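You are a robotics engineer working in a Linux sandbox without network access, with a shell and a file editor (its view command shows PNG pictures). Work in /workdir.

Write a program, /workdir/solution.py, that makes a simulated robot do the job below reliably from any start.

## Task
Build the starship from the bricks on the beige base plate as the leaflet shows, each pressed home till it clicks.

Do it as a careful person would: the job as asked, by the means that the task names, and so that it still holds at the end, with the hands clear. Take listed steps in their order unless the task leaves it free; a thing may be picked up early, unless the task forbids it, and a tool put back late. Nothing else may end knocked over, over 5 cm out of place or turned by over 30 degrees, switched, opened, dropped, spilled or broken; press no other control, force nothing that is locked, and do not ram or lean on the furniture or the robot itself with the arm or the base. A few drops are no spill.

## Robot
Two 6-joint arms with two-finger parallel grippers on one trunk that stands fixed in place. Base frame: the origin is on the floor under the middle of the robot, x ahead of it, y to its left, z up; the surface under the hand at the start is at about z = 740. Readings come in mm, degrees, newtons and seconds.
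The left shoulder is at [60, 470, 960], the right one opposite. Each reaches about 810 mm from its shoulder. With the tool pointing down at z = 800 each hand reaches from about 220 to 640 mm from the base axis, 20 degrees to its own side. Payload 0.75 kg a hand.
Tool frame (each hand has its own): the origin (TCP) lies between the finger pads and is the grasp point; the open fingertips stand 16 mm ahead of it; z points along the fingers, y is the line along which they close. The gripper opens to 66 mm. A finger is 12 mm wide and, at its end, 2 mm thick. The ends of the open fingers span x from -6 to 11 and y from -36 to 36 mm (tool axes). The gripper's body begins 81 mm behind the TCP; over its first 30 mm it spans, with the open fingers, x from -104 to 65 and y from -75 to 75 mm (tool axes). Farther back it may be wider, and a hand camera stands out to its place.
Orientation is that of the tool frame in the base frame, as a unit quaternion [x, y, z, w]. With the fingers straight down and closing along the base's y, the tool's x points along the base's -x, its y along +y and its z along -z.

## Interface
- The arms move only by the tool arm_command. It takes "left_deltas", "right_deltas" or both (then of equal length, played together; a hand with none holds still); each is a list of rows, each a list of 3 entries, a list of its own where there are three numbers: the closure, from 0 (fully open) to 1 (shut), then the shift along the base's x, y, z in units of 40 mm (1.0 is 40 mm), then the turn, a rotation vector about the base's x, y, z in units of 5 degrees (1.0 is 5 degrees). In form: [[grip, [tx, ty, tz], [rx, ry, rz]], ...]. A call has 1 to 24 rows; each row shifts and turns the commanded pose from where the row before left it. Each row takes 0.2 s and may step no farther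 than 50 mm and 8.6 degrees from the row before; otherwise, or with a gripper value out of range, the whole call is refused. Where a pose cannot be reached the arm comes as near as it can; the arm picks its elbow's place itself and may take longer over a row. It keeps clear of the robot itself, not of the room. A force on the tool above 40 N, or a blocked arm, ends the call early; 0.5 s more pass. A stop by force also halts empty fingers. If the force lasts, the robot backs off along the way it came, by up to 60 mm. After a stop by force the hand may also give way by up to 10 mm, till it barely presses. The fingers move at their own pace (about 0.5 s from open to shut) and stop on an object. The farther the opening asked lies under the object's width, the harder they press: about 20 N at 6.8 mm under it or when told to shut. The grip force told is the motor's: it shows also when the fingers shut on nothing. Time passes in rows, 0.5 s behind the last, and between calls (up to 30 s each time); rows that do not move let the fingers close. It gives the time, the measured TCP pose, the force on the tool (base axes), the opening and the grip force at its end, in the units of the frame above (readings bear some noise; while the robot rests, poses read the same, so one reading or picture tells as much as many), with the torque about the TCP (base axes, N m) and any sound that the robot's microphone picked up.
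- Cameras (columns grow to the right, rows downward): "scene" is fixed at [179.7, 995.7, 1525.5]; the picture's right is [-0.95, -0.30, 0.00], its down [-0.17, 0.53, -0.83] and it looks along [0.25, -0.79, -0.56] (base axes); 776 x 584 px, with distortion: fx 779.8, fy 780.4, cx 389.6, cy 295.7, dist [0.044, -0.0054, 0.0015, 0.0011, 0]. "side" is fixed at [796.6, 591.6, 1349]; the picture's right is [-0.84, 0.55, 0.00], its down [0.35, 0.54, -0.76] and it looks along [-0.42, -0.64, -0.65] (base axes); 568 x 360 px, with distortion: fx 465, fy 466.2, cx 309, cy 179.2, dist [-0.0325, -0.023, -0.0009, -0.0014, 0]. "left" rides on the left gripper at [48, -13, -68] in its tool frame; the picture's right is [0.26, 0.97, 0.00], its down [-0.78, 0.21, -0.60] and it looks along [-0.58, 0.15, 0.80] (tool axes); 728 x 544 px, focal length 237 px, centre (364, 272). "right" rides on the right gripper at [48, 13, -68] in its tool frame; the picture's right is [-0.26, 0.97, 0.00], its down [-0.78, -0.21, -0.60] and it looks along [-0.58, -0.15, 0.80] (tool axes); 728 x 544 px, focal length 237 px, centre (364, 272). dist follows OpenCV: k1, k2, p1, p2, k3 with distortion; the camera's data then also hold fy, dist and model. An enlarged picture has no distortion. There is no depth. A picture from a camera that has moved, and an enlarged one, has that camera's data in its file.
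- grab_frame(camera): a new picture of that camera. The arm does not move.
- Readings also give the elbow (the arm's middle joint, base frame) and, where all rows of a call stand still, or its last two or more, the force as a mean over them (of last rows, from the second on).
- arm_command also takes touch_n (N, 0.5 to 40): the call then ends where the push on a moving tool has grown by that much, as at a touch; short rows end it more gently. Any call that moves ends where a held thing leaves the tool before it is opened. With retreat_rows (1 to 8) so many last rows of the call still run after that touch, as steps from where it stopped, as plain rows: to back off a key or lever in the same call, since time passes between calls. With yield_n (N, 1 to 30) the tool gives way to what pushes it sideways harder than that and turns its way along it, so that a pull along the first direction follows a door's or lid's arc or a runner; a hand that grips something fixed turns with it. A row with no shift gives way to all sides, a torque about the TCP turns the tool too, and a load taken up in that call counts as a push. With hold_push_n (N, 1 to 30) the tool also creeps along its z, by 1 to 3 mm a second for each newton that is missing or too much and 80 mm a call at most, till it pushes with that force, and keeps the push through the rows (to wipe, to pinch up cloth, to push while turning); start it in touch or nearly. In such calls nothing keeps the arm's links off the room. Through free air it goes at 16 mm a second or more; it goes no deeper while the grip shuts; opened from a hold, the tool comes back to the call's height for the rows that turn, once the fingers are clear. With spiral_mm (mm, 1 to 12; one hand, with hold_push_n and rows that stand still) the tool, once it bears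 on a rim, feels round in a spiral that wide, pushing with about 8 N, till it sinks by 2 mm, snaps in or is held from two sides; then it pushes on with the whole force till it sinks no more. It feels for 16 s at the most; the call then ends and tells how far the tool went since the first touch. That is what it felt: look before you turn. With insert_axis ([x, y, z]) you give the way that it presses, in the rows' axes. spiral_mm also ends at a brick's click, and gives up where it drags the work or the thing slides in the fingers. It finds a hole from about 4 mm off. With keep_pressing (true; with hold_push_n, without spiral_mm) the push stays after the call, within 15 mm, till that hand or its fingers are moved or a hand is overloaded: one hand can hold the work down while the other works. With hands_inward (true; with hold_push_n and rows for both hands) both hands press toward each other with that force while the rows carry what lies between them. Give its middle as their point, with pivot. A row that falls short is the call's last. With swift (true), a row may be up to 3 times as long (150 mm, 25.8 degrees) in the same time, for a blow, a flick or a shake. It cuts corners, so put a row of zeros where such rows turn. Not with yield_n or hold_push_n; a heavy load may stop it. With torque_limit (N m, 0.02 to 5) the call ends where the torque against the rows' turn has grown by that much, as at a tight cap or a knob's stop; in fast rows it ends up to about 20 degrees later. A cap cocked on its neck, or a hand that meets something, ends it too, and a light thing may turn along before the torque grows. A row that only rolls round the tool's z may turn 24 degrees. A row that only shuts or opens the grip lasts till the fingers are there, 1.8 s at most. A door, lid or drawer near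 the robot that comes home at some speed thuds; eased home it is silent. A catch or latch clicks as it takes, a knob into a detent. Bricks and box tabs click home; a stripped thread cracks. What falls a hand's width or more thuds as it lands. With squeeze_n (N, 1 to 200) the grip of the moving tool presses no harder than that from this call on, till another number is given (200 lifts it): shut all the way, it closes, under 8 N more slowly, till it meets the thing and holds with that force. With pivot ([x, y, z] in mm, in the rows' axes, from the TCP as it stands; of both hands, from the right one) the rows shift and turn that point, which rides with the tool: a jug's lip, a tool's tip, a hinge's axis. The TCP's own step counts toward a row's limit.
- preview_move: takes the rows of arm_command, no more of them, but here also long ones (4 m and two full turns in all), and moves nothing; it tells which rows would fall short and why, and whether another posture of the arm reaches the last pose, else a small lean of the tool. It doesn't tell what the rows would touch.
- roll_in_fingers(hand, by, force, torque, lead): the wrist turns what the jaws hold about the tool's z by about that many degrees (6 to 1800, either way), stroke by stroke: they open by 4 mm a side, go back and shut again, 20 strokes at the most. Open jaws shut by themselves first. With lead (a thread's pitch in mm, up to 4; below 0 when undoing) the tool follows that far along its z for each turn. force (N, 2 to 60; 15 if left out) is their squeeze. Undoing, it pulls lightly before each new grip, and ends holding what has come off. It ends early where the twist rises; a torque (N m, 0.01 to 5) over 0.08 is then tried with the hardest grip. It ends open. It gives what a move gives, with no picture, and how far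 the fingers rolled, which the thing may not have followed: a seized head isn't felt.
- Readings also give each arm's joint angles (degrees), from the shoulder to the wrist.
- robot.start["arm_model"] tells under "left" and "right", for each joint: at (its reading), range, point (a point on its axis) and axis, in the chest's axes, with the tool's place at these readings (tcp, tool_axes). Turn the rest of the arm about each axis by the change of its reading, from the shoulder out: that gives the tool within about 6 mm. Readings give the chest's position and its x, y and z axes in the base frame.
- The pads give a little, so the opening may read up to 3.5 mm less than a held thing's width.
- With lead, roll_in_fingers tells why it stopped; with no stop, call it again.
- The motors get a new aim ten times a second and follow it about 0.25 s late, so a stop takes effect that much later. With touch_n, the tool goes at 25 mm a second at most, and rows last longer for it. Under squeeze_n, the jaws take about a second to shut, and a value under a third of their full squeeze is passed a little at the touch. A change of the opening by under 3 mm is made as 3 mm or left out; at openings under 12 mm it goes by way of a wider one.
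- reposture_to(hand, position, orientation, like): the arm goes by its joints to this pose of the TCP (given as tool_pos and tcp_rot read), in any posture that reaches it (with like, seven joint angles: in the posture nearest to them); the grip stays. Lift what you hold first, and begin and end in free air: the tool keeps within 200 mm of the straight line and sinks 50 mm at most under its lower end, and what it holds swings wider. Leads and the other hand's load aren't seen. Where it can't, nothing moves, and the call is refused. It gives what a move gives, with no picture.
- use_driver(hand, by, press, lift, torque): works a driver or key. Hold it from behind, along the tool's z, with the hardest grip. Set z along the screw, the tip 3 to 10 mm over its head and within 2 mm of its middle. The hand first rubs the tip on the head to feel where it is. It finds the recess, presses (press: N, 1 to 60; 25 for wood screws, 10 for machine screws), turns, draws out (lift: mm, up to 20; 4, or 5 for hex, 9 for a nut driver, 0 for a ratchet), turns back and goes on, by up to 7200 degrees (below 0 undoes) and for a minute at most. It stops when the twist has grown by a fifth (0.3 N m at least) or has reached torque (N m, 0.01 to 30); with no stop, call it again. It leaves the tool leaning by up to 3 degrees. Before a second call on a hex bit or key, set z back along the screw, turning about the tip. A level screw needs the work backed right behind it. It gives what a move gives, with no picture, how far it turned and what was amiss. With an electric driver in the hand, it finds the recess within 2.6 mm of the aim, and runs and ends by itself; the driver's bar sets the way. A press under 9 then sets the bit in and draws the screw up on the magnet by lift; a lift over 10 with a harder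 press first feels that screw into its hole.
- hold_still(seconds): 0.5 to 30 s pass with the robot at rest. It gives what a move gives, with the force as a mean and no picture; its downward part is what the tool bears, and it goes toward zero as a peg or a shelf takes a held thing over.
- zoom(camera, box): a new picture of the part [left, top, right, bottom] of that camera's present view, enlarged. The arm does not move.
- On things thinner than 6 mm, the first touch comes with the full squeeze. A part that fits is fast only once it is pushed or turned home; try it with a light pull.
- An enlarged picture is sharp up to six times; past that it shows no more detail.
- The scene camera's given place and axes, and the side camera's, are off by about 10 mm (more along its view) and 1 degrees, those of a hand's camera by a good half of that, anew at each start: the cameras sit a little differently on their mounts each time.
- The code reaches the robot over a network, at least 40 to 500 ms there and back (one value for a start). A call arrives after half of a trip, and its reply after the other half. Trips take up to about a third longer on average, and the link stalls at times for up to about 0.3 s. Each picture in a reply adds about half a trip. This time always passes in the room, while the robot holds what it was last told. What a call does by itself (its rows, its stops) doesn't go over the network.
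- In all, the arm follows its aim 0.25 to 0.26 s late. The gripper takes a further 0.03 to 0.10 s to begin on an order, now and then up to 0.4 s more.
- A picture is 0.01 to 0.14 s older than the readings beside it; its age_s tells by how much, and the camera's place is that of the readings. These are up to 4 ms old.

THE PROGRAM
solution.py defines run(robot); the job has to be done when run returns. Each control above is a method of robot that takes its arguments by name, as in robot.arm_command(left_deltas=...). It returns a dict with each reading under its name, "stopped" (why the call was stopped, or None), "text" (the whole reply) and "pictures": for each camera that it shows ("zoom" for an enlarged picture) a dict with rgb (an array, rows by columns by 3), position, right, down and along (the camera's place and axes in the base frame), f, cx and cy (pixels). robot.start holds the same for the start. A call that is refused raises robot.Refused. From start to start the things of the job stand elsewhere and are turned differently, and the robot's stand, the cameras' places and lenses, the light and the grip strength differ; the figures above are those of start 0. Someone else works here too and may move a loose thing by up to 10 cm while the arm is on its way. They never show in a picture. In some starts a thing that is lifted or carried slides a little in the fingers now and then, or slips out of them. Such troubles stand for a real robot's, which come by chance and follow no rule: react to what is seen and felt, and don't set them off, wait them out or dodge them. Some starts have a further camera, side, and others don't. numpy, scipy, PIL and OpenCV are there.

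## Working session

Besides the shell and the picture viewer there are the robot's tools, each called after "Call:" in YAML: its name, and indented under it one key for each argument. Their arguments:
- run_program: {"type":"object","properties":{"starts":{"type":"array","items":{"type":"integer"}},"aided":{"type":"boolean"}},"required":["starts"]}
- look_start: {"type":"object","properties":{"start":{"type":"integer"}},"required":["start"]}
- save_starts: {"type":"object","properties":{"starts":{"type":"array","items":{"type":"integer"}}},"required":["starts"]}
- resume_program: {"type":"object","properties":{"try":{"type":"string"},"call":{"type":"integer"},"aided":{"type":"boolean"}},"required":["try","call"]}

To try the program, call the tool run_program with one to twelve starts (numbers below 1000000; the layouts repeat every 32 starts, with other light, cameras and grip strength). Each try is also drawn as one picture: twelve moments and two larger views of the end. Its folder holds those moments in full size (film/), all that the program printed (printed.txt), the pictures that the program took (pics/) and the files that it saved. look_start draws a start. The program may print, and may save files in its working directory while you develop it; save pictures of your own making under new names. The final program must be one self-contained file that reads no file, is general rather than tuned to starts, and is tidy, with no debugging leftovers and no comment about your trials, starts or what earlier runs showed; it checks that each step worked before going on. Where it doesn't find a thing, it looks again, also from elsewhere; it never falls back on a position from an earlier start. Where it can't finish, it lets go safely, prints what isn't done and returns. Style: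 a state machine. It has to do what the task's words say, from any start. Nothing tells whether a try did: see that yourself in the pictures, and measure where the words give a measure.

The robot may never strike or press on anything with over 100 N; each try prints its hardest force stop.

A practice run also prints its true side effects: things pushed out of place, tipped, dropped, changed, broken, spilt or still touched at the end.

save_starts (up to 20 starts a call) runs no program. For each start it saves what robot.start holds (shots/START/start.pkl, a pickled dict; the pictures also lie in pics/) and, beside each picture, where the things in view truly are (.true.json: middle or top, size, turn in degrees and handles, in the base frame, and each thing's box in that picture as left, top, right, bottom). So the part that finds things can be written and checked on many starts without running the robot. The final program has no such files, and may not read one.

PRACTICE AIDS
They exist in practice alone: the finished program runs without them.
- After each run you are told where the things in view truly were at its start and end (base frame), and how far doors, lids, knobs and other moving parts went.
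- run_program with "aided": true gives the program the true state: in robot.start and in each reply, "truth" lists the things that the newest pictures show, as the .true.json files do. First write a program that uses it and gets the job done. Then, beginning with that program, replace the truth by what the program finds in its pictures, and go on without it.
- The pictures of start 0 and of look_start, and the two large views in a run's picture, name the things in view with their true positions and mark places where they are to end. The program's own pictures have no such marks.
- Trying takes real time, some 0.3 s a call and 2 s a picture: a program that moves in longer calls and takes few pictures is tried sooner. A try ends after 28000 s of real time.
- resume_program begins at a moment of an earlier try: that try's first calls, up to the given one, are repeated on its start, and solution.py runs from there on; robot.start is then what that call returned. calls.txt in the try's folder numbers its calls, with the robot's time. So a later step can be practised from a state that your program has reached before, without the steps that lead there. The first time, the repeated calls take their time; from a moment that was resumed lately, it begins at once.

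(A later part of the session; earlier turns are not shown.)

View /tmp/v.png

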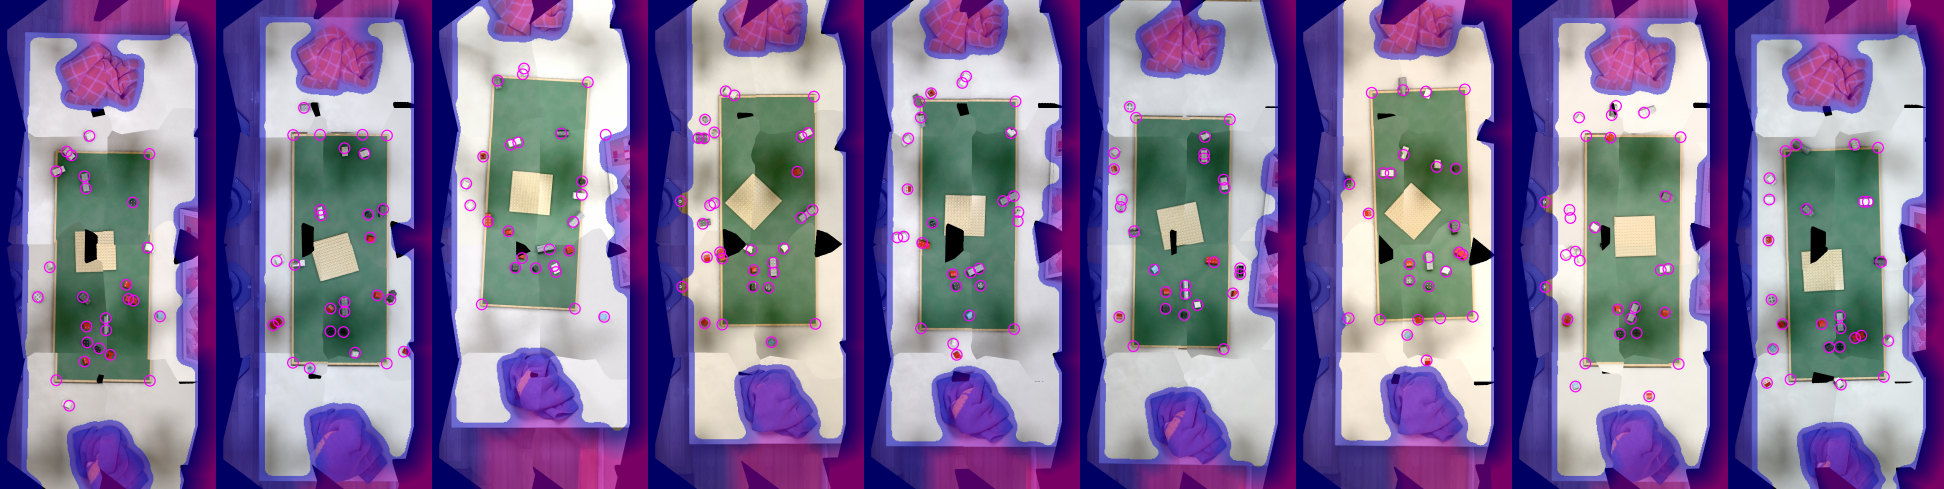

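```bash
cd /workdir; ls -la . src dev; cat build.sh; wc -l src/*; cat src/a_base.py src/b_shapes.py
```

```text
.:
total 14740
drwxr-xr-x  9 agent agent     4096 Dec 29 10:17 .
drwxr-xr-x 22 root  root      4096 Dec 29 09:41 ..
drwxr-xr-x  2 agent agent     4096 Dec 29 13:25 __pycache__
-rwxr-xr-x  1 agent agent      162 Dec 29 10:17 build.sh
drwxr-xr-x  2 agent agent     4096 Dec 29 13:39 dev
-rw-r--r--  1 agent agent 14988376 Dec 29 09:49 leaflet.png
drwxr-xr-x  2 agent agent     4096 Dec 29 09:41 pics
drwxr-xr-x 61 agent agent     4096 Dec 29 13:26 runs
drwxr-xr-x 34 agent agent     4096 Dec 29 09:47 shots
-rw-r--r--  1 agent agent    54339 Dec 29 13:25 solution.py
drwxr-xr-x  2 agent agent     4096 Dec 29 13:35 src
drwxr-xr-x  3 agent agent     4096 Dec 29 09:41 start0
-rw-r--r--  1 agent agent      563 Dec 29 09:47 truth.py

dev:
total 208
drwxr-xr-x 2 agent agent 4096 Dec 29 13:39 .
drwxr-xr-x 9 agent agent 4096 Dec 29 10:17 ..
-rw-r--r-- 1 agent agent  763 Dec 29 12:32 an7.py
-rw-r--r-- 1 agent agent  889 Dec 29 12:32 an7b.py
-rw-r--r-- 1 agent agent  490 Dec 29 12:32 an7c.py
-rw-r--r-- 1 agent agent  459 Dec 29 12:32 an7d.py
-rw-r--r-- 1 agent agent  810 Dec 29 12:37 an8.py
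-rw-r--r-- 1 agent agent  581 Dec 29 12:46 an9.py
-rw-r--r-- 1 agent agent 2293 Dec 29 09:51 base0.py
-rw-r--r-- 1 agent agent 2039 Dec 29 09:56 coll.py
-rw-r--r-- 1 agent agent 5938 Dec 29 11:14 common1.py
-rw-r--r-- 1 agent agent  688 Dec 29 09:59 data.py
-rw-r--r-- 1 agent agent 1957 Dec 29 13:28 env.py
-rw-r--r-- 1 agent agent  662 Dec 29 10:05 err1.py
-rw-r--r-- 1 agent agent 1358 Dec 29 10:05 err2.py
-rw-r--r-- 1 agent agent 8819 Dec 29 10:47 exp1.py
-rw-r--r-- 1 agent agent  998 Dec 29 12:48 exp10.py
-rw-r--r-- 1 agent agent 5386 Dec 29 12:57 exp11.py
-rw-r--r-- 1 agent agent 1546 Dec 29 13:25 exp12.py
-rw-r--r-- 1 agent agent 1585 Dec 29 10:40 exp2.py
-rw-r--r-- 1 agent agent 4359 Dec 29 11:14 exp3.py
-rw-r--r-- 1 agent agent  718 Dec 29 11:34 exp4.py
-rw-r--r-- 1 agent agent 1193 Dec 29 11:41 exp5.py
-rw-r--r-- 1 agent agent 5071 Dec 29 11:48 exp6.py
-rw-r--r-- 1 agent agent 1604 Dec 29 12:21 exp7.py
-rw-r--r-- 1 agent agent 1361 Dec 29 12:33 exp8.py
-rw-r--r-- 1 agent agent 2543 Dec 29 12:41 exp9.py
-rw-r--r-- 1 agent agent 3120 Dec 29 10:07 fing1.py
-rw-r--r-- 1 agent agent 1161 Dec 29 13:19 g1.py
-rw-r--r-- 1 agent agent 1094 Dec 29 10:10 id2.py
-rw-r--r-- 1 agent agent  919 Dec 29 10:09 ident.py
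-rw-r--r-- 1 agent agent 1427 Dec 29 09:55 kin0.py
-rw-r--r-- 1 agent agent  846 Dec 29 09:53 mont.py
-rw-r--r-- 1 agent agent 2086 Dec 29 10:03 plate1.py
-rw-r--r-- 1 agent agent 1348 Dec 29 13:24 s1.py
-rw-r--r-- 1 agent agent 1204 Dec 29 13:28 s2.py
-rw-r--r-- 1 agent agent 1905 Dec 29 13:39 s3.py
-rw-r--r-- 1 agent agent 1537 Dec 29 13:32 s4.py
-rw-r--r-- 1 agent agent 1069 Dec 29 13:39 s5.py
-rw-r--r-- 1 agent agent 1138 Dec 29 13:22 t1.py
-rw-r--r-- 1 agent agent 1587 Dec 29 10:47 trace.py
-rw-r--r-- 1 agent agent  572 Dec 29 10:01 truth.py
-rw-r--r-- 1 agent agent  556 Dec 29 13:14 v1.py
-rw-r--r-- 1 agent agent 1164 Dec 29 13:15 v2.py
-rw-r--r-- 1 agent agent  186 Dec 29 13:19 v3.py
-rw-r--r-- 1 agent agent  616 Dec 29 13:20 v4.py

src:
total 80
drwxr-xr-x 2 agent agent  4096 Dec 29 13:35 .
drwxr-xr-x 9 agent agent  4096 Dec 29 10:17 ..
-rw-r--r-- 1 agent agent  2273 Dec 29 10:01 a_base.py
-rw-r--r-- 1 agent agent  7848 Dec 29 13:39 b_shapes.py
-rw-r--r-- 1 agent agent 12974 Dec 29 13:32 c_picture.py
-rw-r--r-- 1 agent agent 14277 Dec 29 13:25 d_arm.py
-rw-r--r-- 1 agent agent 10766 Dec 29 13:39 e_finding.py
-rw-r--r-- 1 agent agent 15074 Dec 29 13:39 f_chart.py
#!/bin/bash
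# usage: build.sh [dev files appended after src]
cd /workdir; cat src/*.py "$@" > solution.py; python3 -m py_compile solution.py && wc -l solution.py
   85 src/a_base.py
  149 src/b_shapes.py
  249 src/c_picture.py
  282 src/d_arm.py
  217 src/e_finding.py
  290 src/f_chart.py
 1272 total
import itertools
from dataclasses import dataclass, field

import cv2
import numpy as np
from scipy.optimize import least_squares
from scipy.spatial import ConvexHull
from scipy.spatial.transform import Rotation

# ---------------------------------------------------------------------------
# Poses (4 x 4 matrices, mm) and angles (degrees)
# ---------------------------------------------------------------------------

X, Y, Z = np.eye(3)


def unit(v):
    v = np.asarray(v, float)
    return v / np.maximum(np.linalg.norm(v, axis=-1, keepdims=True), 1e-9)


def turn(vector):
    """Rotation matrix of a rotation vector in degrees."""
    return cv2.Rodrigues(np.radians(np.asarray(vector, float)))[0]


def turn_of(rotation):
    """Rotation vector, in degrees, of a rotation matrix."""
    return Rotation.from_matrix(rotation).as_rotvec(degrees=True)


def pose(rotation=None, place=(0, 0, 0)):
    result = np.eye(4)
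    if rotation is not None:
        result[:3, :3] = rotation
    result[:3, 3] = place
    return result


def inverse(p):
    return pose(p[:3, :3].T, -p[:3, :3].T @ p[:3, 3])


def apply(p, points):
    return np.asarray(points, float) @ p[:3, :3].T + p[:3, 3]


def nudged(p, step):
    """The pose shifted by step[:3] and turned about its own origin by step[3:], in the outer axes."""
    return pose(turn(step[3:]) @ p[:3, :3], p[:3, 3] + step[:3])


def shifted(p, shift):
    return pose(p[:3, :3], p[:3, 3] + shift)


def difference(a, b):
    """The step that nudges pose b onto pose a."""
    return np.r_[a[:3, 3] - b[:3, 3], turn_of(a[:3, :3] @ b[:3, :3].T)]


def heading_of(v):
    return np.degrees(np.arctan2(v[1], v[0]))


def angle_between(a, b):
    return np.degrees(np.arccos(np.clip(unit(a) @ unit(b), -1, 1)))


def wrap(angle):
    return (angle + 180) % 360 - 180


def turn_onto(a, b):
    """The smallest rotation that takes direction a to direction b."""
    axis = np.cross(a, b)
    if np.linalg.norm(axis) < 1e-9:
        axis = np.cross(a, X if abs(unit(a)[0]) < 0.9 else Y)
    return turn(unit(axis) * angle_between(a, b))


def tool_rotation(heading, tilt=0.0):
    """Fingers down and tilted toward the heading, closing across it."""
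    return turn(Z * heading) @ turn(-Y * tilt) @ np.diag([-1.0, 1.0, -1.0])


# ---------------------------------------------------------------------------
# Shapes: the edges that a camera can see of a brick, the plate or a finger
# ---------------------------------------------------------------------------

PITCH, HEIGHT, STUD_RADIUS, STUD_HEIGHT = 8.0, 9.6, 2.4, 1.7
PLATE_STUDS, PLATE_THICKNESS = 14, 3.2
WALL, LIP, PLAY = 1.3, 1.7, 0.1


class Solid:
    """A convex body with studs on top, and points along its edges."""

    def __init__(self, corners, studs=(), smooth=False, spacing=1.0):
        self.corners = np.array(corners, float)
        self.low, self.high = self.corners.min(0), self.corners.max(0)
        self.studs = np.array(studs, float).reshape(-1, 2)
        self.smooth = smooth
        hull = ConvexHull(self.corners)
        self.planes = np.unique(hull.equations.round(6), axis=0)
        self.rows = []
        for s, (simplex, around) in enumerate(zip(hull.simplices, hull.neighbors)):
            for k, other in enumerate(around):
                first, second = hull.equations[[s, other], :3]
                if other > s and first @ second < 0.97:
                    self.add_line(*self.corners[np.delete(simplex, k)], first, second, spacing)
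        top = self.high[2]
        for x, y in self.studs:
            self.add_circle((x, y, top + STUD_HEIGHT), STUD_RADIUS, Z)
            self.add_circle((x, y, top), STUD_RADIUS, Z, hollow=True)
        self.gather()

    def add_line(self, a, b, first, second, spacing=1.0, detail=False):
        a, b = np.array(a, float), np.array(b, float)
        length = np.linalg.norm(b - a)
        count = max(1, round(length / spacing))
        for t in (np.arange(count) + 0.5) / count:
            self.rows.append([*(a + t * (b - a)), *(b - a) / length, *first, *second, length / count, False, detail])

    def add_circle(self, middle, radius, facing, hollow=False, walled=True, count=12):
        for a in np.arange(count) * 2 * np.pi / count:
            out = np.array([np.cos(a), np.sin(a), 0])
            self.rows.append([*(middle + radius * out), -out[1], out[0], 0, *facing, *(out if walled else facing),
                              2 * np.pi * radius / count, hollow, True])

    def gather(self):
        rows = np.array(self.rows, float)
        self.points, self.tangents, self.first, self.second = (rows[:, k:k + 3] for k in (0, 3, 6, 9))
        self.lengths, self.hollow, self.detail = rows[:, 12], rows[:, 13] > 0, rows[:, 14] > 0

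    def hides(self, eye, points, margin=0.0):
        """Which of the points lie behind this body, seen from the eye (all in its own frame)."""
        normals, offsets = self.planes[:, :3], self.planes[:, 3] - margin
        at_point, at_eye = points @ normals.T + offsets + 0.05, normals @ eye + offsets + 0.05
        crossing = at_point / np.where(np.abs(at_point - at_eye) < 1e-9, 1e-9, at_point - at_eye)
        enter = np.where(at_point > at_eye, crossing, 0).max(1).clip(min=0)
        leave = np.where(at_point <= at_eye, crossing, 1).min(1).clip(max=1)
        return enter < leave

    def contains(self, point, margin=0.0):
        return (self.planes[:, :3] @ point + self.planes[:, 3]).max() < margin

    def studs_hide(self, eye, points):
        """Which of the points lie behind one of the studs."""
        hidden = np.zeros(len(points), bool)
        if not 0 < len(self.studs) <= 12:
            return hidden
        rays = eye - points
        rise = np.where(np.abs(rays[:, 2]) < 1e-6, 1e-6, rays[:, 2])
        for height in (0.5, 1.1, STUD_HEIGHT - 0.05):
            t = (self.high[2] + height - points[:, 2]) / rise
            spots = points[:, None, :2] + (t[:, None] * rays[:, :2])[:, None] - self.studs
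            hidden |= (t > 0) & ((spots ** 2).sum(2).min(1) < (STUD_RADIUS - 0.1) ** 2)
        return hidden

    def edges(self, eye):
        """Points, tangents, weights and 'is a detail' of the edges that face the eye (in the body's frame)."""
        rays = unit(eye - self.points)
        a, b = (self.first * rays).sum(1), (self.second * rays).sum(1)
        seen = np.where(self.hollow, np.minimum(a, b) > 0.15, np.maximum(a, b) > 0.03)
        seen[seen] = ~(self.hides(eye, self.points[seen]) | self.studs_hide(eye, self.points[seen]))
        far_rim_of_stud = self.detail & (b < 0) & (a > 0.3)
        weights = self.lengths * np.linalg.norm(np.cross(self.tangents, rays), axis=1)
        weights *= np.where(far_rim_of_stud, 0.4, 1.0)
        found = self.points[seen], self.tangents[seen], weights[seen], self.detail[seen]
        reach = np.linalg.norm(eye[:2])
        if not self.smooth or reach < 2 * self.high[0]:
            return found
        angles = np.arctan2(eye[1], eye[0]) + np.array([-1, 1]) * np.arccos(self.high[0] / reach)
        flanks = np.array([[self.high[0] * np.cos(t), self.high[0] * np.sin(t), z]
                           for t in angles for z in np.linspace(self.low[2] + 0.6, self.high[2] - 0.6, 8)])
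        extra = flanks, np.tile(Z, (16, 1)), np.full(16, 1.2 * reach / np.linalg.norm(eye)), np.zeros(16, bool)
        return tuple(np.concatenate(pair) for pair in zip(found, extra))


def box_corners(low, high):
    return np.array(list(itertools.product(*zip(low, high))), float)


def stud_grid(along, across):
    return [((i - (along - 1) / 2) * PITCH, (j - (across - 1) / 2) * PITCH)
            for i in range(along) for j in range(across)]


def complete(shape):
    """Adds the hull around a solid and its studs, and a sparse set of points on its edges."""
    top = shape.high[2] + STUD_HEIGHT
    caps = [(x + STUD_RADIUS * np.cos(a), y + STUD_RADIUS * np.sin(a), top)
            for x, y in shape.studs for a in np.arange(8) * np.pi / 4]
    hull = ConvexHull(np.vstack([shape.corners, caps]))
    shape.extremes, shape.outer = hull.points[hull.vertices], np.unique(hull.equations.round(6), axis=0)
    shape.outline = np.vstack([shape.extremes, shape.points[~shape.detail]])
    return shape


def brick_shape(name, length, form):
    """A brick two studs wide. Its origin is the middle of its body; a slope falls toward +x."""
    x, y, z = length * PITCH / 2 - PLAY, PITCH - PLAY, HEIGHT / 2
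    studs = stud_grid(length, 2)
    if form == "round":
        ring = np.arange(40) * np.pi / 20
        corners = [(y * np.cos(a), y * np.sin(a), h) for a in ring for h in (-z, z)]
    elif form == "slope":
        profile = [(-x, -z), (x, -z), (x, LIP - z), (PITCH - x - PLAY, z), (-x, z)]
        corners, studs = [(u, v, w) for u, w in profile for v in (-y, y)], studs[:2]
    else:
        corners = box_corners((-x, -y, -z), (x, y, z))
    shape = Solid(corners, studs, smooth=form == "round")
    if form == "round":
        shape.add_circle((0, 0, -z), y - WALL, -Z, walled=False, count=32)
    else:
        inner = np.array([(1, 1), (-1, 1), (-1, -1), (1, -1)]) * (x - WALL, y - WALL)
        for a, b in zip(inner, np.roll(inner, 1, axis=0)):
            shape.add_line((*a, -z), (*b, -z), -Z, -Z, detail=True)
    for (u, _), radius in itertools.product(stud_grid(length - 1, 1), (3.25, STUD_RADIUS)):
        shape.add_circle((u, 0, -z), radius, -Z, walled=False)
    shape.gather()
    shape.name, shape.form, shape.length = name, form, length
    shape.symmetry = 1 if form == "slope" else 4 if length == 2 else 2
    shape.middle = np.array([0.5 - length if form == "slope" else 0.0, 0.0, 0.0])
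    return complete(shape)


SHAPES = {name: brick_shape(name, length, form) for name, length, form in (
    ("2x2", 2, "box"), ("2x3", 3, "box"), ("2x4", 4, "box"), ("2x6", 6, "box"),
    ("2x2 slope", 2, "slope"), ("2x3 slope", 3, "slope"), ("round", 2, "round"))}
PLATE_HALF = PLATE_STUDS * PITCH / 2 - PLAY
PLATE = complete(Solid(box_corners((-PLATE_HALF, -PLATE_HALF, -PLATE_THICKNESS), (PLATE_HALF, PLATE_HALF, 0)),
                       stud_grid(PLATE_STUDS, PLATE_STUDS)))
```

```bash
cd /workdir; cat src/c_picture.py
```

```text
# ---------------------------------------------------------------------------
# Pictures, and fitting shapes to their edges
# ---------------------------------------------------------------------------


def sample(image, spots):
    """Values of the image at an array (..., 2) of pixel places; zero outside."""
    flat = np.float32(spots).reshape(-1, 2)
    rows = np.pad(flat, ((0, -len(flat) % 512 + 512), (0, 0))).reshape(-1, 512, 2)
    values = cv2.remap(image, rows, None, cv2.INTER_LINEAR, borderMode=cv2.BORDER_CONSTANT)
    return values.reshape(-1, *image.shape[2:])[:len(flat)].reshape(*spots.shape[:-1], *image.shape[2:])


def brightened(rgb):
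    """The image with its dark tones spread out."""
    return np.float32(255 * (np.arange(256) / 255) ** 0.7)[rgb]


class Picture:
    """An image with its pinhole camera; 'free' marks the pixels that show the scene."""

    def __init__(self, rgb, focal, centre, camera, free=None):
        self.rgb, self.focal, self.centre, self.camera = rgb, focal, np.array(centre, float), camera
        self.size = np.array(rgb.shape[1::-1])
        self.free = np.ones(rgb.shape[:2], np.uint8) if free is None else free
        self.gradients = []

    @property
    def eye(self):
        return self.camera[:3, 3]

    def unmasked(self):
        return self.masked(None)

    def masked(self, free):
        other = Picture(self.rgb, self.focal, self.centre, self.camera, free)
        other.gradients = self.gradients
        return other

    def without(self, bodies, margin):
        """The picture with convex bodies (their corners) masked out, and so many degrees around them."""
        return self.masked(self.free & ~self.covered(bodies, self.focal * np.radians(margin)))

    def covered(self, bodies, margin=0):
        """The pixels that convex bodies (their corners) cover, with a margin in pixels that may be negative."""
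        mask = np.zeros_like(self.free)
        for corners in bodies:
            outline = cv2.convexHull(np.int32(self.project(corners).clip(-9999, 9999)))
            cv2.fillConvexPoly(mask, outline, 1)
            cv2.polylines(mask, [outline], True, int(margin >= 0), int(2 * abs(margin)) + 1)
        return mask > 0

    def matrix(self):
        return np.array([[self.focal, 0, self.centre[0]], [0, self.focal, self.centre[1]], [0, 0, 1]])

    def project(self, points):
        local = apply(inverse(self.camera), points)
        return local[..., :2] / np.maximum(local[..., 2:], 1e-3) * self.focal + self.centre

    def ray(self, pixel):
        flat = (np.asarray(pixel, float) - self.centre) / self.focal
        return np.concatenate([flat, np.ones_like(flat[..., :1])], -1) @ self.camera[:3, :3].T

    def on_level(self, pixel, height):
        ray = self.ray(pixel)
        return self.eye + ray * (height - self.eye[2]) / ray[..., 2:]

    def shows(self, points):
        return sample(self.free, self.project(points)) > 0

    def scale_at(self, point):
        """Pixels per mm at a point."""
        return self.focal / max(apply(inverse(self.camera), point)[2], 1.0)

    def redrawn(self, camera, focal, centre, size, scale):
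        """The view from the same eye with other axes and another lens; scale is new pixels per old pixel."""
        new = Picture(np.zeros((size[1], size[0], 3), np.float32), focal, centre, camera)
        warp = new.matrix() @ camera[:3, :3].T @ self.camera[:3, :3] @ np.linalg.inv(self.matrix())
        source = np.float32(self.rgb)
        if scale < 0.9:
            source = cv2.GaussianBlur(source, (0, 0), 0.45 / scale)
        new.rgb = cv2.warpPerspective(source, warp, size, flags=cv2.INTER_CUBIC, borderMode=cv2.BORDER_REPLICATE)
        new.free = cv2.warpPerspective(self.free, warp, size, flags=cv2.INTER_NEAREST)
        return new

    def aimed(self, point, radius, scale):
        """A cut-out that looks straight at a point, so many mm around it, at so many pixels per mm."""
        rotation = turn_onto(self.camera[:3, 2], unit(point - self.eye)) @ self.camera[:3, :3]
        half = int(radius * scale)
        return self.redrawn(pose(rotation, self.eye), scale * np.linalg.norm(point - self.eye), (half, half),
                            (2 * half + 1, 2 * half + 1), scale / self.scale_at(point))

    def overhead(self, where, radius, scale):
        """A cut-out that looks straight down on the x-y plane of a pose, with y running up."""
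        eye, half = apply(inverse(where), self.eye), int(radius * scale)
        return self.redrawn(where @ pose(np.diag([1.0, -1, -1]), eye), scale * eye[2], half + scale * eye[:2] * (1, -1),
                            (2 * half + 1, 2 * half + 1), scale / self.scale_at(where[:3, 3]))

    def slopes(self):
        """The colour gradients along columns and rows, in units of the picture's grain."""
        if not self.gradients:
            smooth = cv2.GaussianBlur(np.float32(self.rgb), (0, 0), 1.0)
            slopes = [cv2.Sobel(smooth, cv2.CV_32F, *order, scale=1 / 8) for order in ((1, 0), (0, 1))]
            slopes = [g - cv2.GaussianBlur(np.clip(g, -1.5, 1.5), (0, 0), 4) for g in slopes]
            size = np.sqrt((slopes[0] ** 2 + slopes[1] ** 2).sum(2))[self.free > 0]
            grain = max(np.percentile(size, 35), 0.25) if size.size else 1.0
            self.gradients += [g / grain for g in slopes]
        return self.gradients

    def edge_strength(self, spots, normals):
        """How sharply the colour changes along the normals, and not across them. spots: (n, steps, 3, 2)."""
        gx, gy = (sample(g, spots).mean(2) for g in self.slopes())
        nx, ny = normals[:, 0, None, None], normals[:, 1, None, None]
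        along, across = ((gx * nx + gy * ny) ** 2).sum(2), ((gy * nx - gx * ny) ** 2).sum(2)
        return np.sqrt(np.maximum(along - 2 * across, 0))


def belief(strength):
    """From 0 (grain) to 1 (surely an edge)."""
    return strength ** 2 / (strength ** 2 + 9)


def visible_edges(picture, parts, where, blockers=(), details=True):
    """Edge points of a group of (solid, pose in the group) that the picture shows, in the group's frame."""
    eye = apply(inverse(where), picture.eye)
    others = [(s, inverse(p), 0.0) for s, p in parts] + [(s, inverse(p) @ where, m) for s, p, m in blockers]
    found = []
    for index, (solid, local) in enumerate(parts):
        points, tangents, weights, detail = solid.edges(apply(inverse(local), eye))
        points, tangents = apply(local, points), tangents @ local[:3, :3].T
        keep = picture.shows(apply(where, points)) & (details | ~detail)
        for k, (other, into, margin) in enumerate(others):
            if k != index and keep.any():
                keep[keep] = ~other.hides(apply(into, eye), apply(into, points[keep]), margin)
        found.append((points[keep], tangents[keep], weights[keep], detail[keep], np.full(keep.sum(), index)))
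    return [np.concatenate(column) for column in zip(*found)]


def search_edges(picture, points, tangents, reach):
    """For each point: its pixel, the edge's normal, and the offset and belief of the best edge within reach."""
    pixels = picture.project(points)
    along = unit(picture.project(points + 0.1 * tangents) - pixels)
    normals = np.c_[-along[:, 1], along[:, 0]]
    steps = np.arange(-np.ceil(reach) - 1, np.ceil(reach) + 2)
    spots = (pixels[:, None, None] + steps[None, :, None, None] * normals[:, None, None]
             + np.array([-1.5, 0, 1.5])[None, None, :, None] * along[:, None, None])
    strength = picture.edge_strength(spots, normals)
    before, here, after = strength[:, :-2], strength[:, 1:-1], strength[:, 2:]
    offsets = steps[1:-1] + (0.5 * (after - before) / np.maximum(2 * here - before - after, 1e-6)).clip(-0.5, 0.5)
    beliefs = belief(here) * (here >= before) * (here >= after)
    best = (beliefs * here ** 0.15 * np.exp(-(offsets / reach) ** 2)).argmax(1)
    rows = np.arange(len(points))
    return pixels, normals, offsets[rows, best], beliefs[rows, best]


def pixel_rates(picture, points, normals):
    """How far each point moves along its normal in the picture per mm of shift along the outer axes."""
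    local = apply(inverse(picture.camera), points)
    rates = np.c_[normals, -(normals * local[:, :2]).sum(1) / local[:, 2]] * picture.focal / local[:, 2:]
    return rates @ picture.camera[:3, :3].T


@dataclass
class Fit:
    pose: np.ndarray
    score: float = -1e9     # mm of edge found, less a toll for what is missing
    share: float = 0.0      # part of all edges that is found
    outline: float = 0.0    # the same for the bodies' own edges, without studs
    by_part: dict = field(default_factory=dict)


def rate_pose(picture, parts, where, blockers=(), slack=0.25):
    """How well the edges of the parts, at this pose, lie on edges in the picture."""
    points, tangents, weights, detail, owner = visible_edges(picture, parts, where, blockers)
    if len(points) < 8:
        return Fit(where)
    reach = max(1.2, slack * picture.scale_at(where[:3, 3]))
    _, _, offsets, beliefs = search_edges(picture, apply(where, points), tangents @ where[:3, :3].T, 1.5 * reach)
    found = beliefs * np.exp(-0.5 * (offsets / reach) ** 2)

    def share(chosen):
        return (weights * found)[chosen].sum() / max(weights[chosen].sum(), 1e-6)

    by_part = {k: (share(owner == k), weights[owner == k].sum()) for k in np.unique(owner)}
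    return Fit(where, (weights * (found - 0.5)).sum(), share(owner >= 0), share(~detail), by_part)


def fit_pose(picture, parts, where, spread, reaches, blockers=(), prior=None, details=True):
    """Moves a group of solids till its edges lie on the picture's.

    spread: how far (mm, degrees; six numbers or a stiffness matrix) the pose may be from the prior.
    reaches: how far, in mm, edges are looked for in each round.
    """
    prior = where if prior is None else prior
    stiffness = np.diag(1 / np.square(spread)) if np.ndim(spread) == 1 else spread
    scale = picture.scale_at(where[:3, 3])
    for index, reach in enumerate(reaches):
        if index == 0 or len(parts) == 1:
            local, tangents, weights, _, _ = visible_edges(picture, parts, where, blockers, details)
        if len(local) < 8:
            return Fit(where)
        reach, points = max(1.5, reach * scale), apply(where, local)
        _, normals, offsets, beliefs = search_edges(picture, points, tangents @ where[:3, :3].T, reach)
        rates = pixel_rates(picture, points, normals)
        jacobian = np.c_[rates, np.radians(np.cross(points - where[:3, 3], rates))]
        step, drift = np.zeros(6), difference(where, prior)
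        for tolerance in reach * np.array([0.7, 0.4, 0.25, 0.2]):
            misfit = (offsets - jacobian @ step) / max(tolerance, 0.5)
            trust = weights * beliefs ** 2 / (1 + misfit ** 2) ** 2 / max(1.0, 0.4 * reach) ** 2
            step = np.linalg.solve(jacobian.T * trust @ jacobian + stiffness,
                                   jacobian.T @ (trust * offsets) - stiffness @ drift)
        where = nudged(where, step)
    return rate_pose(picture, parts, where, blockers)


class EdgeMaps:
    """A picture's edges, sorted by direction and widened, for trying many poses at once."""
    DIRECTIONS = 12

    def __init__(self, picture, widen, reach, toll=0.4):
        self.picture, self.reach = picture, reach
        gx, gy = picture.slopes()
        xx, xy, yy = (gx * gx).sum(2), (gx * gy).sum(2), (gy * gy).sum(2)
        maps = []
        for a in np.arange(self.DIRECTIONS) * np.pi / self.DIRECTIONS:
            along = xx * np.cos(a) ** 2 + 2 * xy * np.cos(a) * np.sin(a) + yy * np.sin(a) ** 2
            found = belief(np.sqrt(np.maximum(along - 5 * (xx + yy - along), 0))).astype(np.float32)
            if widen > 1:
                found = cv2.dilate(found, np.ones((widen, widen), np.uint8))
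            found = (cv2.GaussianBlur(found, (0, 0), 0.7) - toll) * picture.free
            maps.append(np.pad(found, reach))
        self.windows = np.lib.stride_tricks.sliding_window_view(np.array(maps), (2 * reach + 1,) * 2, axis=(1, 2))

    def scores(self, points, tangents, weights):
        """The score of these edge points for each shift of up to 'reach' pixels."""
        pixels = self.picture.project(points)
        along = self.picture.project(points + 0.1 * tangents) - pixels
        direction = np.round(np.arctan2(along[:, 0], -along[:, 1]) / np.pi * self.DIRECTIONS).astype(int)
        pixels = np.round(pixels).astype(int)
        inside = ((pixels >= 0) & (pixels < self.picture.size)).all(1)
        windows = self.windows[direction[inside] % self.DIRECTIONS, pixels[inside, 1], pixels[inside, 0]]
        return np.tensordot(np.float32(weights[inside]), windows, 1)

    def best_shift(self, points, tangents, weights):
        scores = self.scores(points, tangents, weights)
        row, column = np.unravel_index(scores.argmax(), scores.shape)
        return scores[row, column], np.array([column, row]) - self.reach
```

```bash
cd /workdir; cat src/d_arm.py
```

```text
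# ---------------------------------------------------------------------------
# The arms
# ---------------------------------------------------------------------------

FULL_OPENING = 66.0
TIP = 16.0                  # the fingers end this far ahead of the TCP
TIP_X = (-2.17, 7.82)       # and span this part of the tool's x
MAX_STRETCH = 594.0         # from shoulder to wrist
TRAVEL_Z = 850.0
STIFFNESS = np.array([1.6, 4.6, 4.0, 0.6, 1.5, 0.5])        # of each joint, N m a degree
JITTER = np.array([0.09, 0.17, 0.22, 0.13, 0.22, 0.2])      # degrees by which a joint that moves misses
DRIFT = np.array([0.03, 0.02, 0.1, 0.07, 0.15, 0.1])        # and by which one that should stand moves


def finger_corners(opening, side, length=38.0):
    """The wedge at the end of one finger, in the tool frame: four corners at the tip, then four farther back."""
    return np.array([(x, side * (opening / 2 + y), TIP - back)
                     for back in (0.0, length)
                     for x in (TIP_X[0] - 0.358 * back, TIP_X[1] + 0.195 * back)
                     for y in (0.099 * back, 1.61 + 0.45 * back)])


def finger_outline(opening, side):
    """A finger with those of its edges that the hand camera sees."""
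    corners = finger_corners(opening, side)
    finger = Solid(corners)
    finger.rows = []
    for a, b, part in ((0, 2, 1.0), (2, 3, 1.0), (0, 4, 1.0), (3, 7, 1.0), (2, 6, 0.6)):
        finger.add_line(corners[a], corners[a] + part * (corners[b] - corners[a]), X, X)
    finger.gather()
    return finger


class Chain:
    """The kinematics of one arm."""
    MOVING = [0, 1, 3, 4, 5, 6]

    def __init__(self, start, side):
        model, chest = start["arm_model"][side], pose(np.transpose(start["chest axes"]), start["chest position"])
        self.rest, self.range = (np.array(model[key])[self.MOVING] for key in ("at", "range"))
        self.points = apply(chest, model["point"])[self.MOVING]
        self.axes = unit(np.array(model["axis"])[self.MOVING] @ chest[:3, :3].T)
        self.home = chest @ pose(Rotation.from_matrix(np.transpose(model["tool_axes"])).as_matrix(), model["tcp"])
        self.shoulder = self.points[1]
        self.wrist = apply(inverse(self.home), self.points[4])

    def forward(self, joints):
        """The tool's pose, and its step (mm, degrees) for a degree of each joint."""
        moved, axes, points = np.eye(4), [], []
        for axis, point, angle in zip(self.axes, self.points, joints - self.rest):
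            axes.append(moved[:3, :3] @ axis)
            points.append(apply(moved, point))
            rotation = turn(axis * angle)
            moved = moved @ pose(rotation, point - rotation @ point)
        tool = moved @ self.home
        return tool, np.c_[np.radians(np.cross(axes, tool[:3, 3] - points)), axes].T

    def tool(self, joints):
        return self.forward(joints)[0]

    def solve(self, target, seed=None):
        """Joint angles for a pose of the tool."""
        joints = self.first_guess(target) if seed is None else np.array(seed, float)
        for _ in range(30):
            tool, rates = self.forward(joints)
            error = difference(target, tool)
            if np.abs(error).max() < 1e-3:
                break
            step = np.linalg.solve(rates.T @ rates + 1e-4 * np.eye(6), rates.T @ error)
            joints += step * min(1.0, 15 / np.abs(step).max())
        return joints

    def first_guess(self, target):
        joints = self.rest.copy()
        swing = wrap(self.bearing(apply(target, self.wrist)) - self.bearing(self.points[4]))
        roll = wrap(heading_of(target[:3, 1]) - heading_of(self.home[:3, 1]) - swing)
        joints[0] += swing * self.axes[0, 2]
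        joints[5] = wrap(joints[5] + roll * self.axes[5, 2])
        return joints

    def bearing(self, point):
        return heading_of(point[:2] - self.shoulder[:2])

    def stretch(self, tool):
        return np.linalg.norm(apply(tool, self.wrist) - self.shoulder)


class Slack:
    """How far each joint trails its aim: a sag, and a band of friction to either side of it."""
    PRIOR = np.array([[0, -1.1, -0.6, 0, 0, 0], [0.1, 0.85, 0.35, 0.15, 0.2, 0.15]]).T

    def __init__(self):
        self.state = self.PRIOR.copy()
        self.spread = np.array([np.diag([s * s, 0.1 * s * s]) for s in self.state[:, 1]])

    def lead(self, directions):
        return self.state[:, 0] + self.state[:, 1] * directions

    def learn(self, directions, trail, travel):
        """Takes in how far the joints trail after they were asked to go in these directions."""
        self.spread[:, 0, 0] += self.PRIOR[:, 1] ** 2 * min(0.002 + 0.003 * travel, 0.2)
        for k in np.flatnonzero(directions):
            row = np.array([1.0, directions[k]])
            gain = self.spread[k] @ row / (row @ self.spread[k] @ row + JITTER[k] ** 2)
            self.state[k] += gain * np.clip(trail[k] - row @ self.state[k], -0.7, 0.7)
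            self.spread[k] -= np.outer(gain, row @ self.spread[k])
        self.state[:, 1] = self.state[:, 1].clip(0.3 * self.PRIOR[:, 1], 2 * self.PRIOR[:, 1])


def camera_pose(data):
    axes = np.transpose([data["right"], data["down"], data["along"]])
    return pose(Rotation.from_matrix(axes).as_matrix(), data["position"])


class Arm:
    """One arm with its hand and camera. Poses are true ones: the readings, corrected by the calibration."""

    def __init__(self, robot, side):
        self.robot, self.side = robot, side
        self.sign = 1 if side == "left" else -1
        self.chain, self.slack = Chain(robot.start, side), Slack()
        self.offsets, self.grip = np.zeros(6), 0.0
        self.note(robot.start)
        self.aim = self.joints.copy()
        lens = robot.start["pictures"][side]
        self.told_mount = inverse(self.chain.tool(self.joints)) @ camera_pose(lens)
        self.mount = self.told_mount.copy()
        self.lens = Picture(lens["rgb"], lens["f"], (lens["cx"], lens["cy"]), None)

    def note(self, reply):
        """Takes over the readings of a reply."""
        self.reply = reply
        joints = np.array(self.reading("joint angles"))[Chain.MOVING]
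        tool, rates = self.chain.forward(joints)
        told = pose(Rotation.from_quat(self.reading("tcp_rot")).as_matrix(), self.reading("tool_pos"))
        self.joints = joints + np.linalg.solve(rates.T @ rates + np.eye(6), rates.T @ difference(told, tool))
        self.opening = self.reading("grip_width")

    def reading(self, name):
        return self.reply[f"{self.side}_{name}"]

    @property
    def tool(self):
        return self.chain.tool(self.joints + self.offsets)

    def joints_for(self, target, seed=None):
        return self.chain.solve(target, None if seed is None else seed + self.offsets) - self.offsets

    def set_opening(self, opening):
        self.grip = float(np.clip(1 - opening / FULL_OPENING, 0, 1))

    def send(self, steps, **options):
        """Plays steps (mm, degrees) as rows. Tells whether all of them ran."""
        rows = [[self.grip, (step[:3] / 40).tolist(), (step[3:] / 5).tolist()] for step in np.array(steps, float)]
        for first in range(0, len(rows), 24):
            self.note(self.robot.arm_command(**{f"{self.side}_deltas": rows[first:first + 24]}, **options))
            if self.reply["stopped"]:
                self.aim = self.joints + self.slack.lead(0)
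                return False
        return True

    def play(self, aims, pause=0, **options):
        """Leads the joints' aims through these angles, one row each."""
        tools = [self.chain.tool(aim) for aim in (self.aim, *aims)]
        steps = []
        for a, b in zip(tools, tools[1:]):
            step = difference(b, a)
            count = int(max(np.linalg.norm(step[:3]) / 48, np.linalg.norm(step[3:]) / 8.4)) + 1
            steps += [step / count] * count
        self.aim = aims[-1]
        return self.send(steps + [np.zeros(6)] * pause, **options)

    def follow(self, path, learn=True, pause=2, **options):
        """Takes the joints along a path, with each aim leading by its joint's slack."""
        start = self.joints
        directions = np.sign(np.diff([start, *path], axis=0).round(2))
        done = self.play(path + self.slack.lead(directions), pause, **options)
        if done and learn:
            self.slack.learn(directions[-1], self.aim - self.joints, np.abs(self.joints - start)[1:5].sum())
        return done

    def glide(self, target, stride=20.0, **options):
        """Goes straight to the target."""
        start, path = self.tool, [self.joints]
        step = difference(target, start)
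        count = int(max(np.linalg.norm(step[:3]) / stride, np.linalg.norm(step[3:]) / 6)) + 1
        for k in range(1, count + 1):
            path.append(self.joints_for(nudged(start, step * k / count), path[-1]))
        return self.follow(np.array(path[1:]), **options)

    def rates_at(self, point):
        """The step of a point of the tool (given in the tool frame) for a degree of each joint."""
        tool, rates = self.chain.forward(self.joints + self.offsets)
        rates[:3] += np.radians(np.cross(rates[3:].T, tool[:3, :3] @ point)).T
        return rates

    def miss(self, target, point):
        """The step that is left for that point to the target."""
        return difference(target @ pose(None, point), self.tool @ pose(None, point))

    def trim(self, target, point, tolerances, **options):
        """One small correction, by those joints whose move gains more than their jitter costs."""
        rates, error = self.rates_at(point) / np.c_[tolerances], self.miss(target, point) / tolerances
        best = np.inf, None
        for chosen in itertools.product((False, True), repeat=6):
            used = rates * chosen
            change = np.linalg.solve(used.T @ used + 0.05 * np.eye(6), used.T @ error)
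            cost = np.square(error - used @ change).sum() + np.square(rates * np.where(chosen, JITTER, DRIFT)).sum()
            if any(chosen) and cost < best[0]:
                best = cost, change
        return self.follow(np.array([self.joints + best[1]]), pause=1, **options)

    def settle(self, target, point, tolerances, rounds=8, **options):
        """Corrects the pose till the point is within the tolerances (mm and degrees, base axes)."""
        for _ in range(rounds):
            if np.linalg.norm(self.miss(target, point) / tolerances) < 1:
                return True
            if not self.trim(target, point, tolerances, **options):
                break
        return np.linalg.norm(self.miss(target, point) / tolerances) < 1

    def push(self, force, point, shift=(0, 0, 0), rows=1, pause=2):
        """Sets the aims so that the point, after this shift, bears on what it touches with the force (N)."""
        rates = self.rates_at(point)
        torques = np.degrees(rates[:3].T @ force) / 1000
        aim = self.joints + np.linalg.solve(rates, np.r_[shift, 0, 0, 0]) + self.slack.lead(0) + torques / STIFFNESS
        return self.play(np.linspace(self.aim, aim, rows + 1)[1:], pause)

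    def swing(self, target):
        """Goes to the target by the joints, through free air."""
        joints = self.joints_for(target)
        self.aim = joints + self.slack.lead(np.sign(joints - self.joints))
        self.slack.learn(np.zeros(6), None, np.abs(joints - self.joints)[1:5].sum())
        aim = self.chain.tool(self.aim)
        self.note(self.robot.reposture_to(
            hand=self.side, position=aim[:3, 3].tolist(), orientation=Rotation.from_matrix(aim[:3, :3]).as_quat().tolist(),
            like=np.insert(self.aim, 2, 0.0).tolist()))
        return not self.reply["stopped"]

    def move_fingers(self, opening, **options):
        self.set_opening(opening)
        return self.send([np.zeros(6)] * 2, **options)

    def look(self, points):
        """An enlarged picture of the part of the hand camera's view that holds the points."""
        self.lens.camera = self.tool @ self.mount
        size = self.lens.size
        pixels = self.lens.project(points).clip(0, size)
        part = np.clip((np.ptp(pixels, axis=0) / size).max(), 1 / 6, 1)
        corner = np.clip((pixels.min(0) + pixels.max(0) - part * size) / 2, 0, size * (1 - part))
        return self.zoom([*corner, *(corner + part * size)])

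    def zoom(self, box):
        data = self.robot.zoom(camera=self.side, box=[int(b) for b in box])["pictures"]["zoom"]
        self.joints = self.chain.solve(camera_pose(data) @ inverse(self.told_mount), self.joints)
        picture = Picture(brightened(data["rgb"]), data["f"], (data["cx"] - 0.5, data["cy"] - 0.5), self.tool @ self.mount)
        return picture.without([apply(self.tool, finger_corners(self.opening, side, 65.0)) for side in (-1, 1)], 0.5)

    def fingers(self, margin=0.5):
        """The fingers, as things that block the view."""
        return [(Solid(finger_corners(self.opening, side, 45.0), spacing=99), self.tool, margin) for side in (-1, 1)]

    def calibrate_camera(self):
        """Finds the camera's true place on the hand from a picture of the fingers."""
        self.move_fingers(48.0)
        picture = self.look(apply(self.tool, box_corners((-15, -42, -8), (25, 42, 30))))
        picture = Picture(picture.rgb, picture.focal, picture.centre, self.told_mount)
        parts = [(finger_outline(self.opening, side), np.eye(4)) for side in (-1, 1)]
        points, tangents, weights, _, _ = visible_edges(picture, parts, np.eye(4))
        near_tip = points[:, 2] > 0
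        maps, guesses = EdgeMaps(picture, 5, 150), []
        middle, sight = np.array([3.0, 0, 10]), unit([3.0, 0, 10] - picture.eye)
        for depth in np.arange(-21, 22, 3.0):
            score, shift = maps.best_shift(points[near_tip] + depth * sight, tangents[near_tip], weights[near_tip])
            sideways = picture.camera[:3, :2] @ shift / picture.scale_at(middle + depth * sight)
            guesses.append((score, pose(None, depth * sight + sideways)))
        guesses.sort(key=lambda guess: -guess[0])
        fit = max((fit_pose(picture, parts, guess, [8] * 3 + [0.6] * 3, [2.5, 2, 1.5, 1, 0.7, 0.5, 0.4],
                            prior=np.eye(4)) for _, guess in guesses[:4]), key=lambda fit: fit.score)
        self.mount = inverse(fit.pose) @ self.told_mount
        return fit
```

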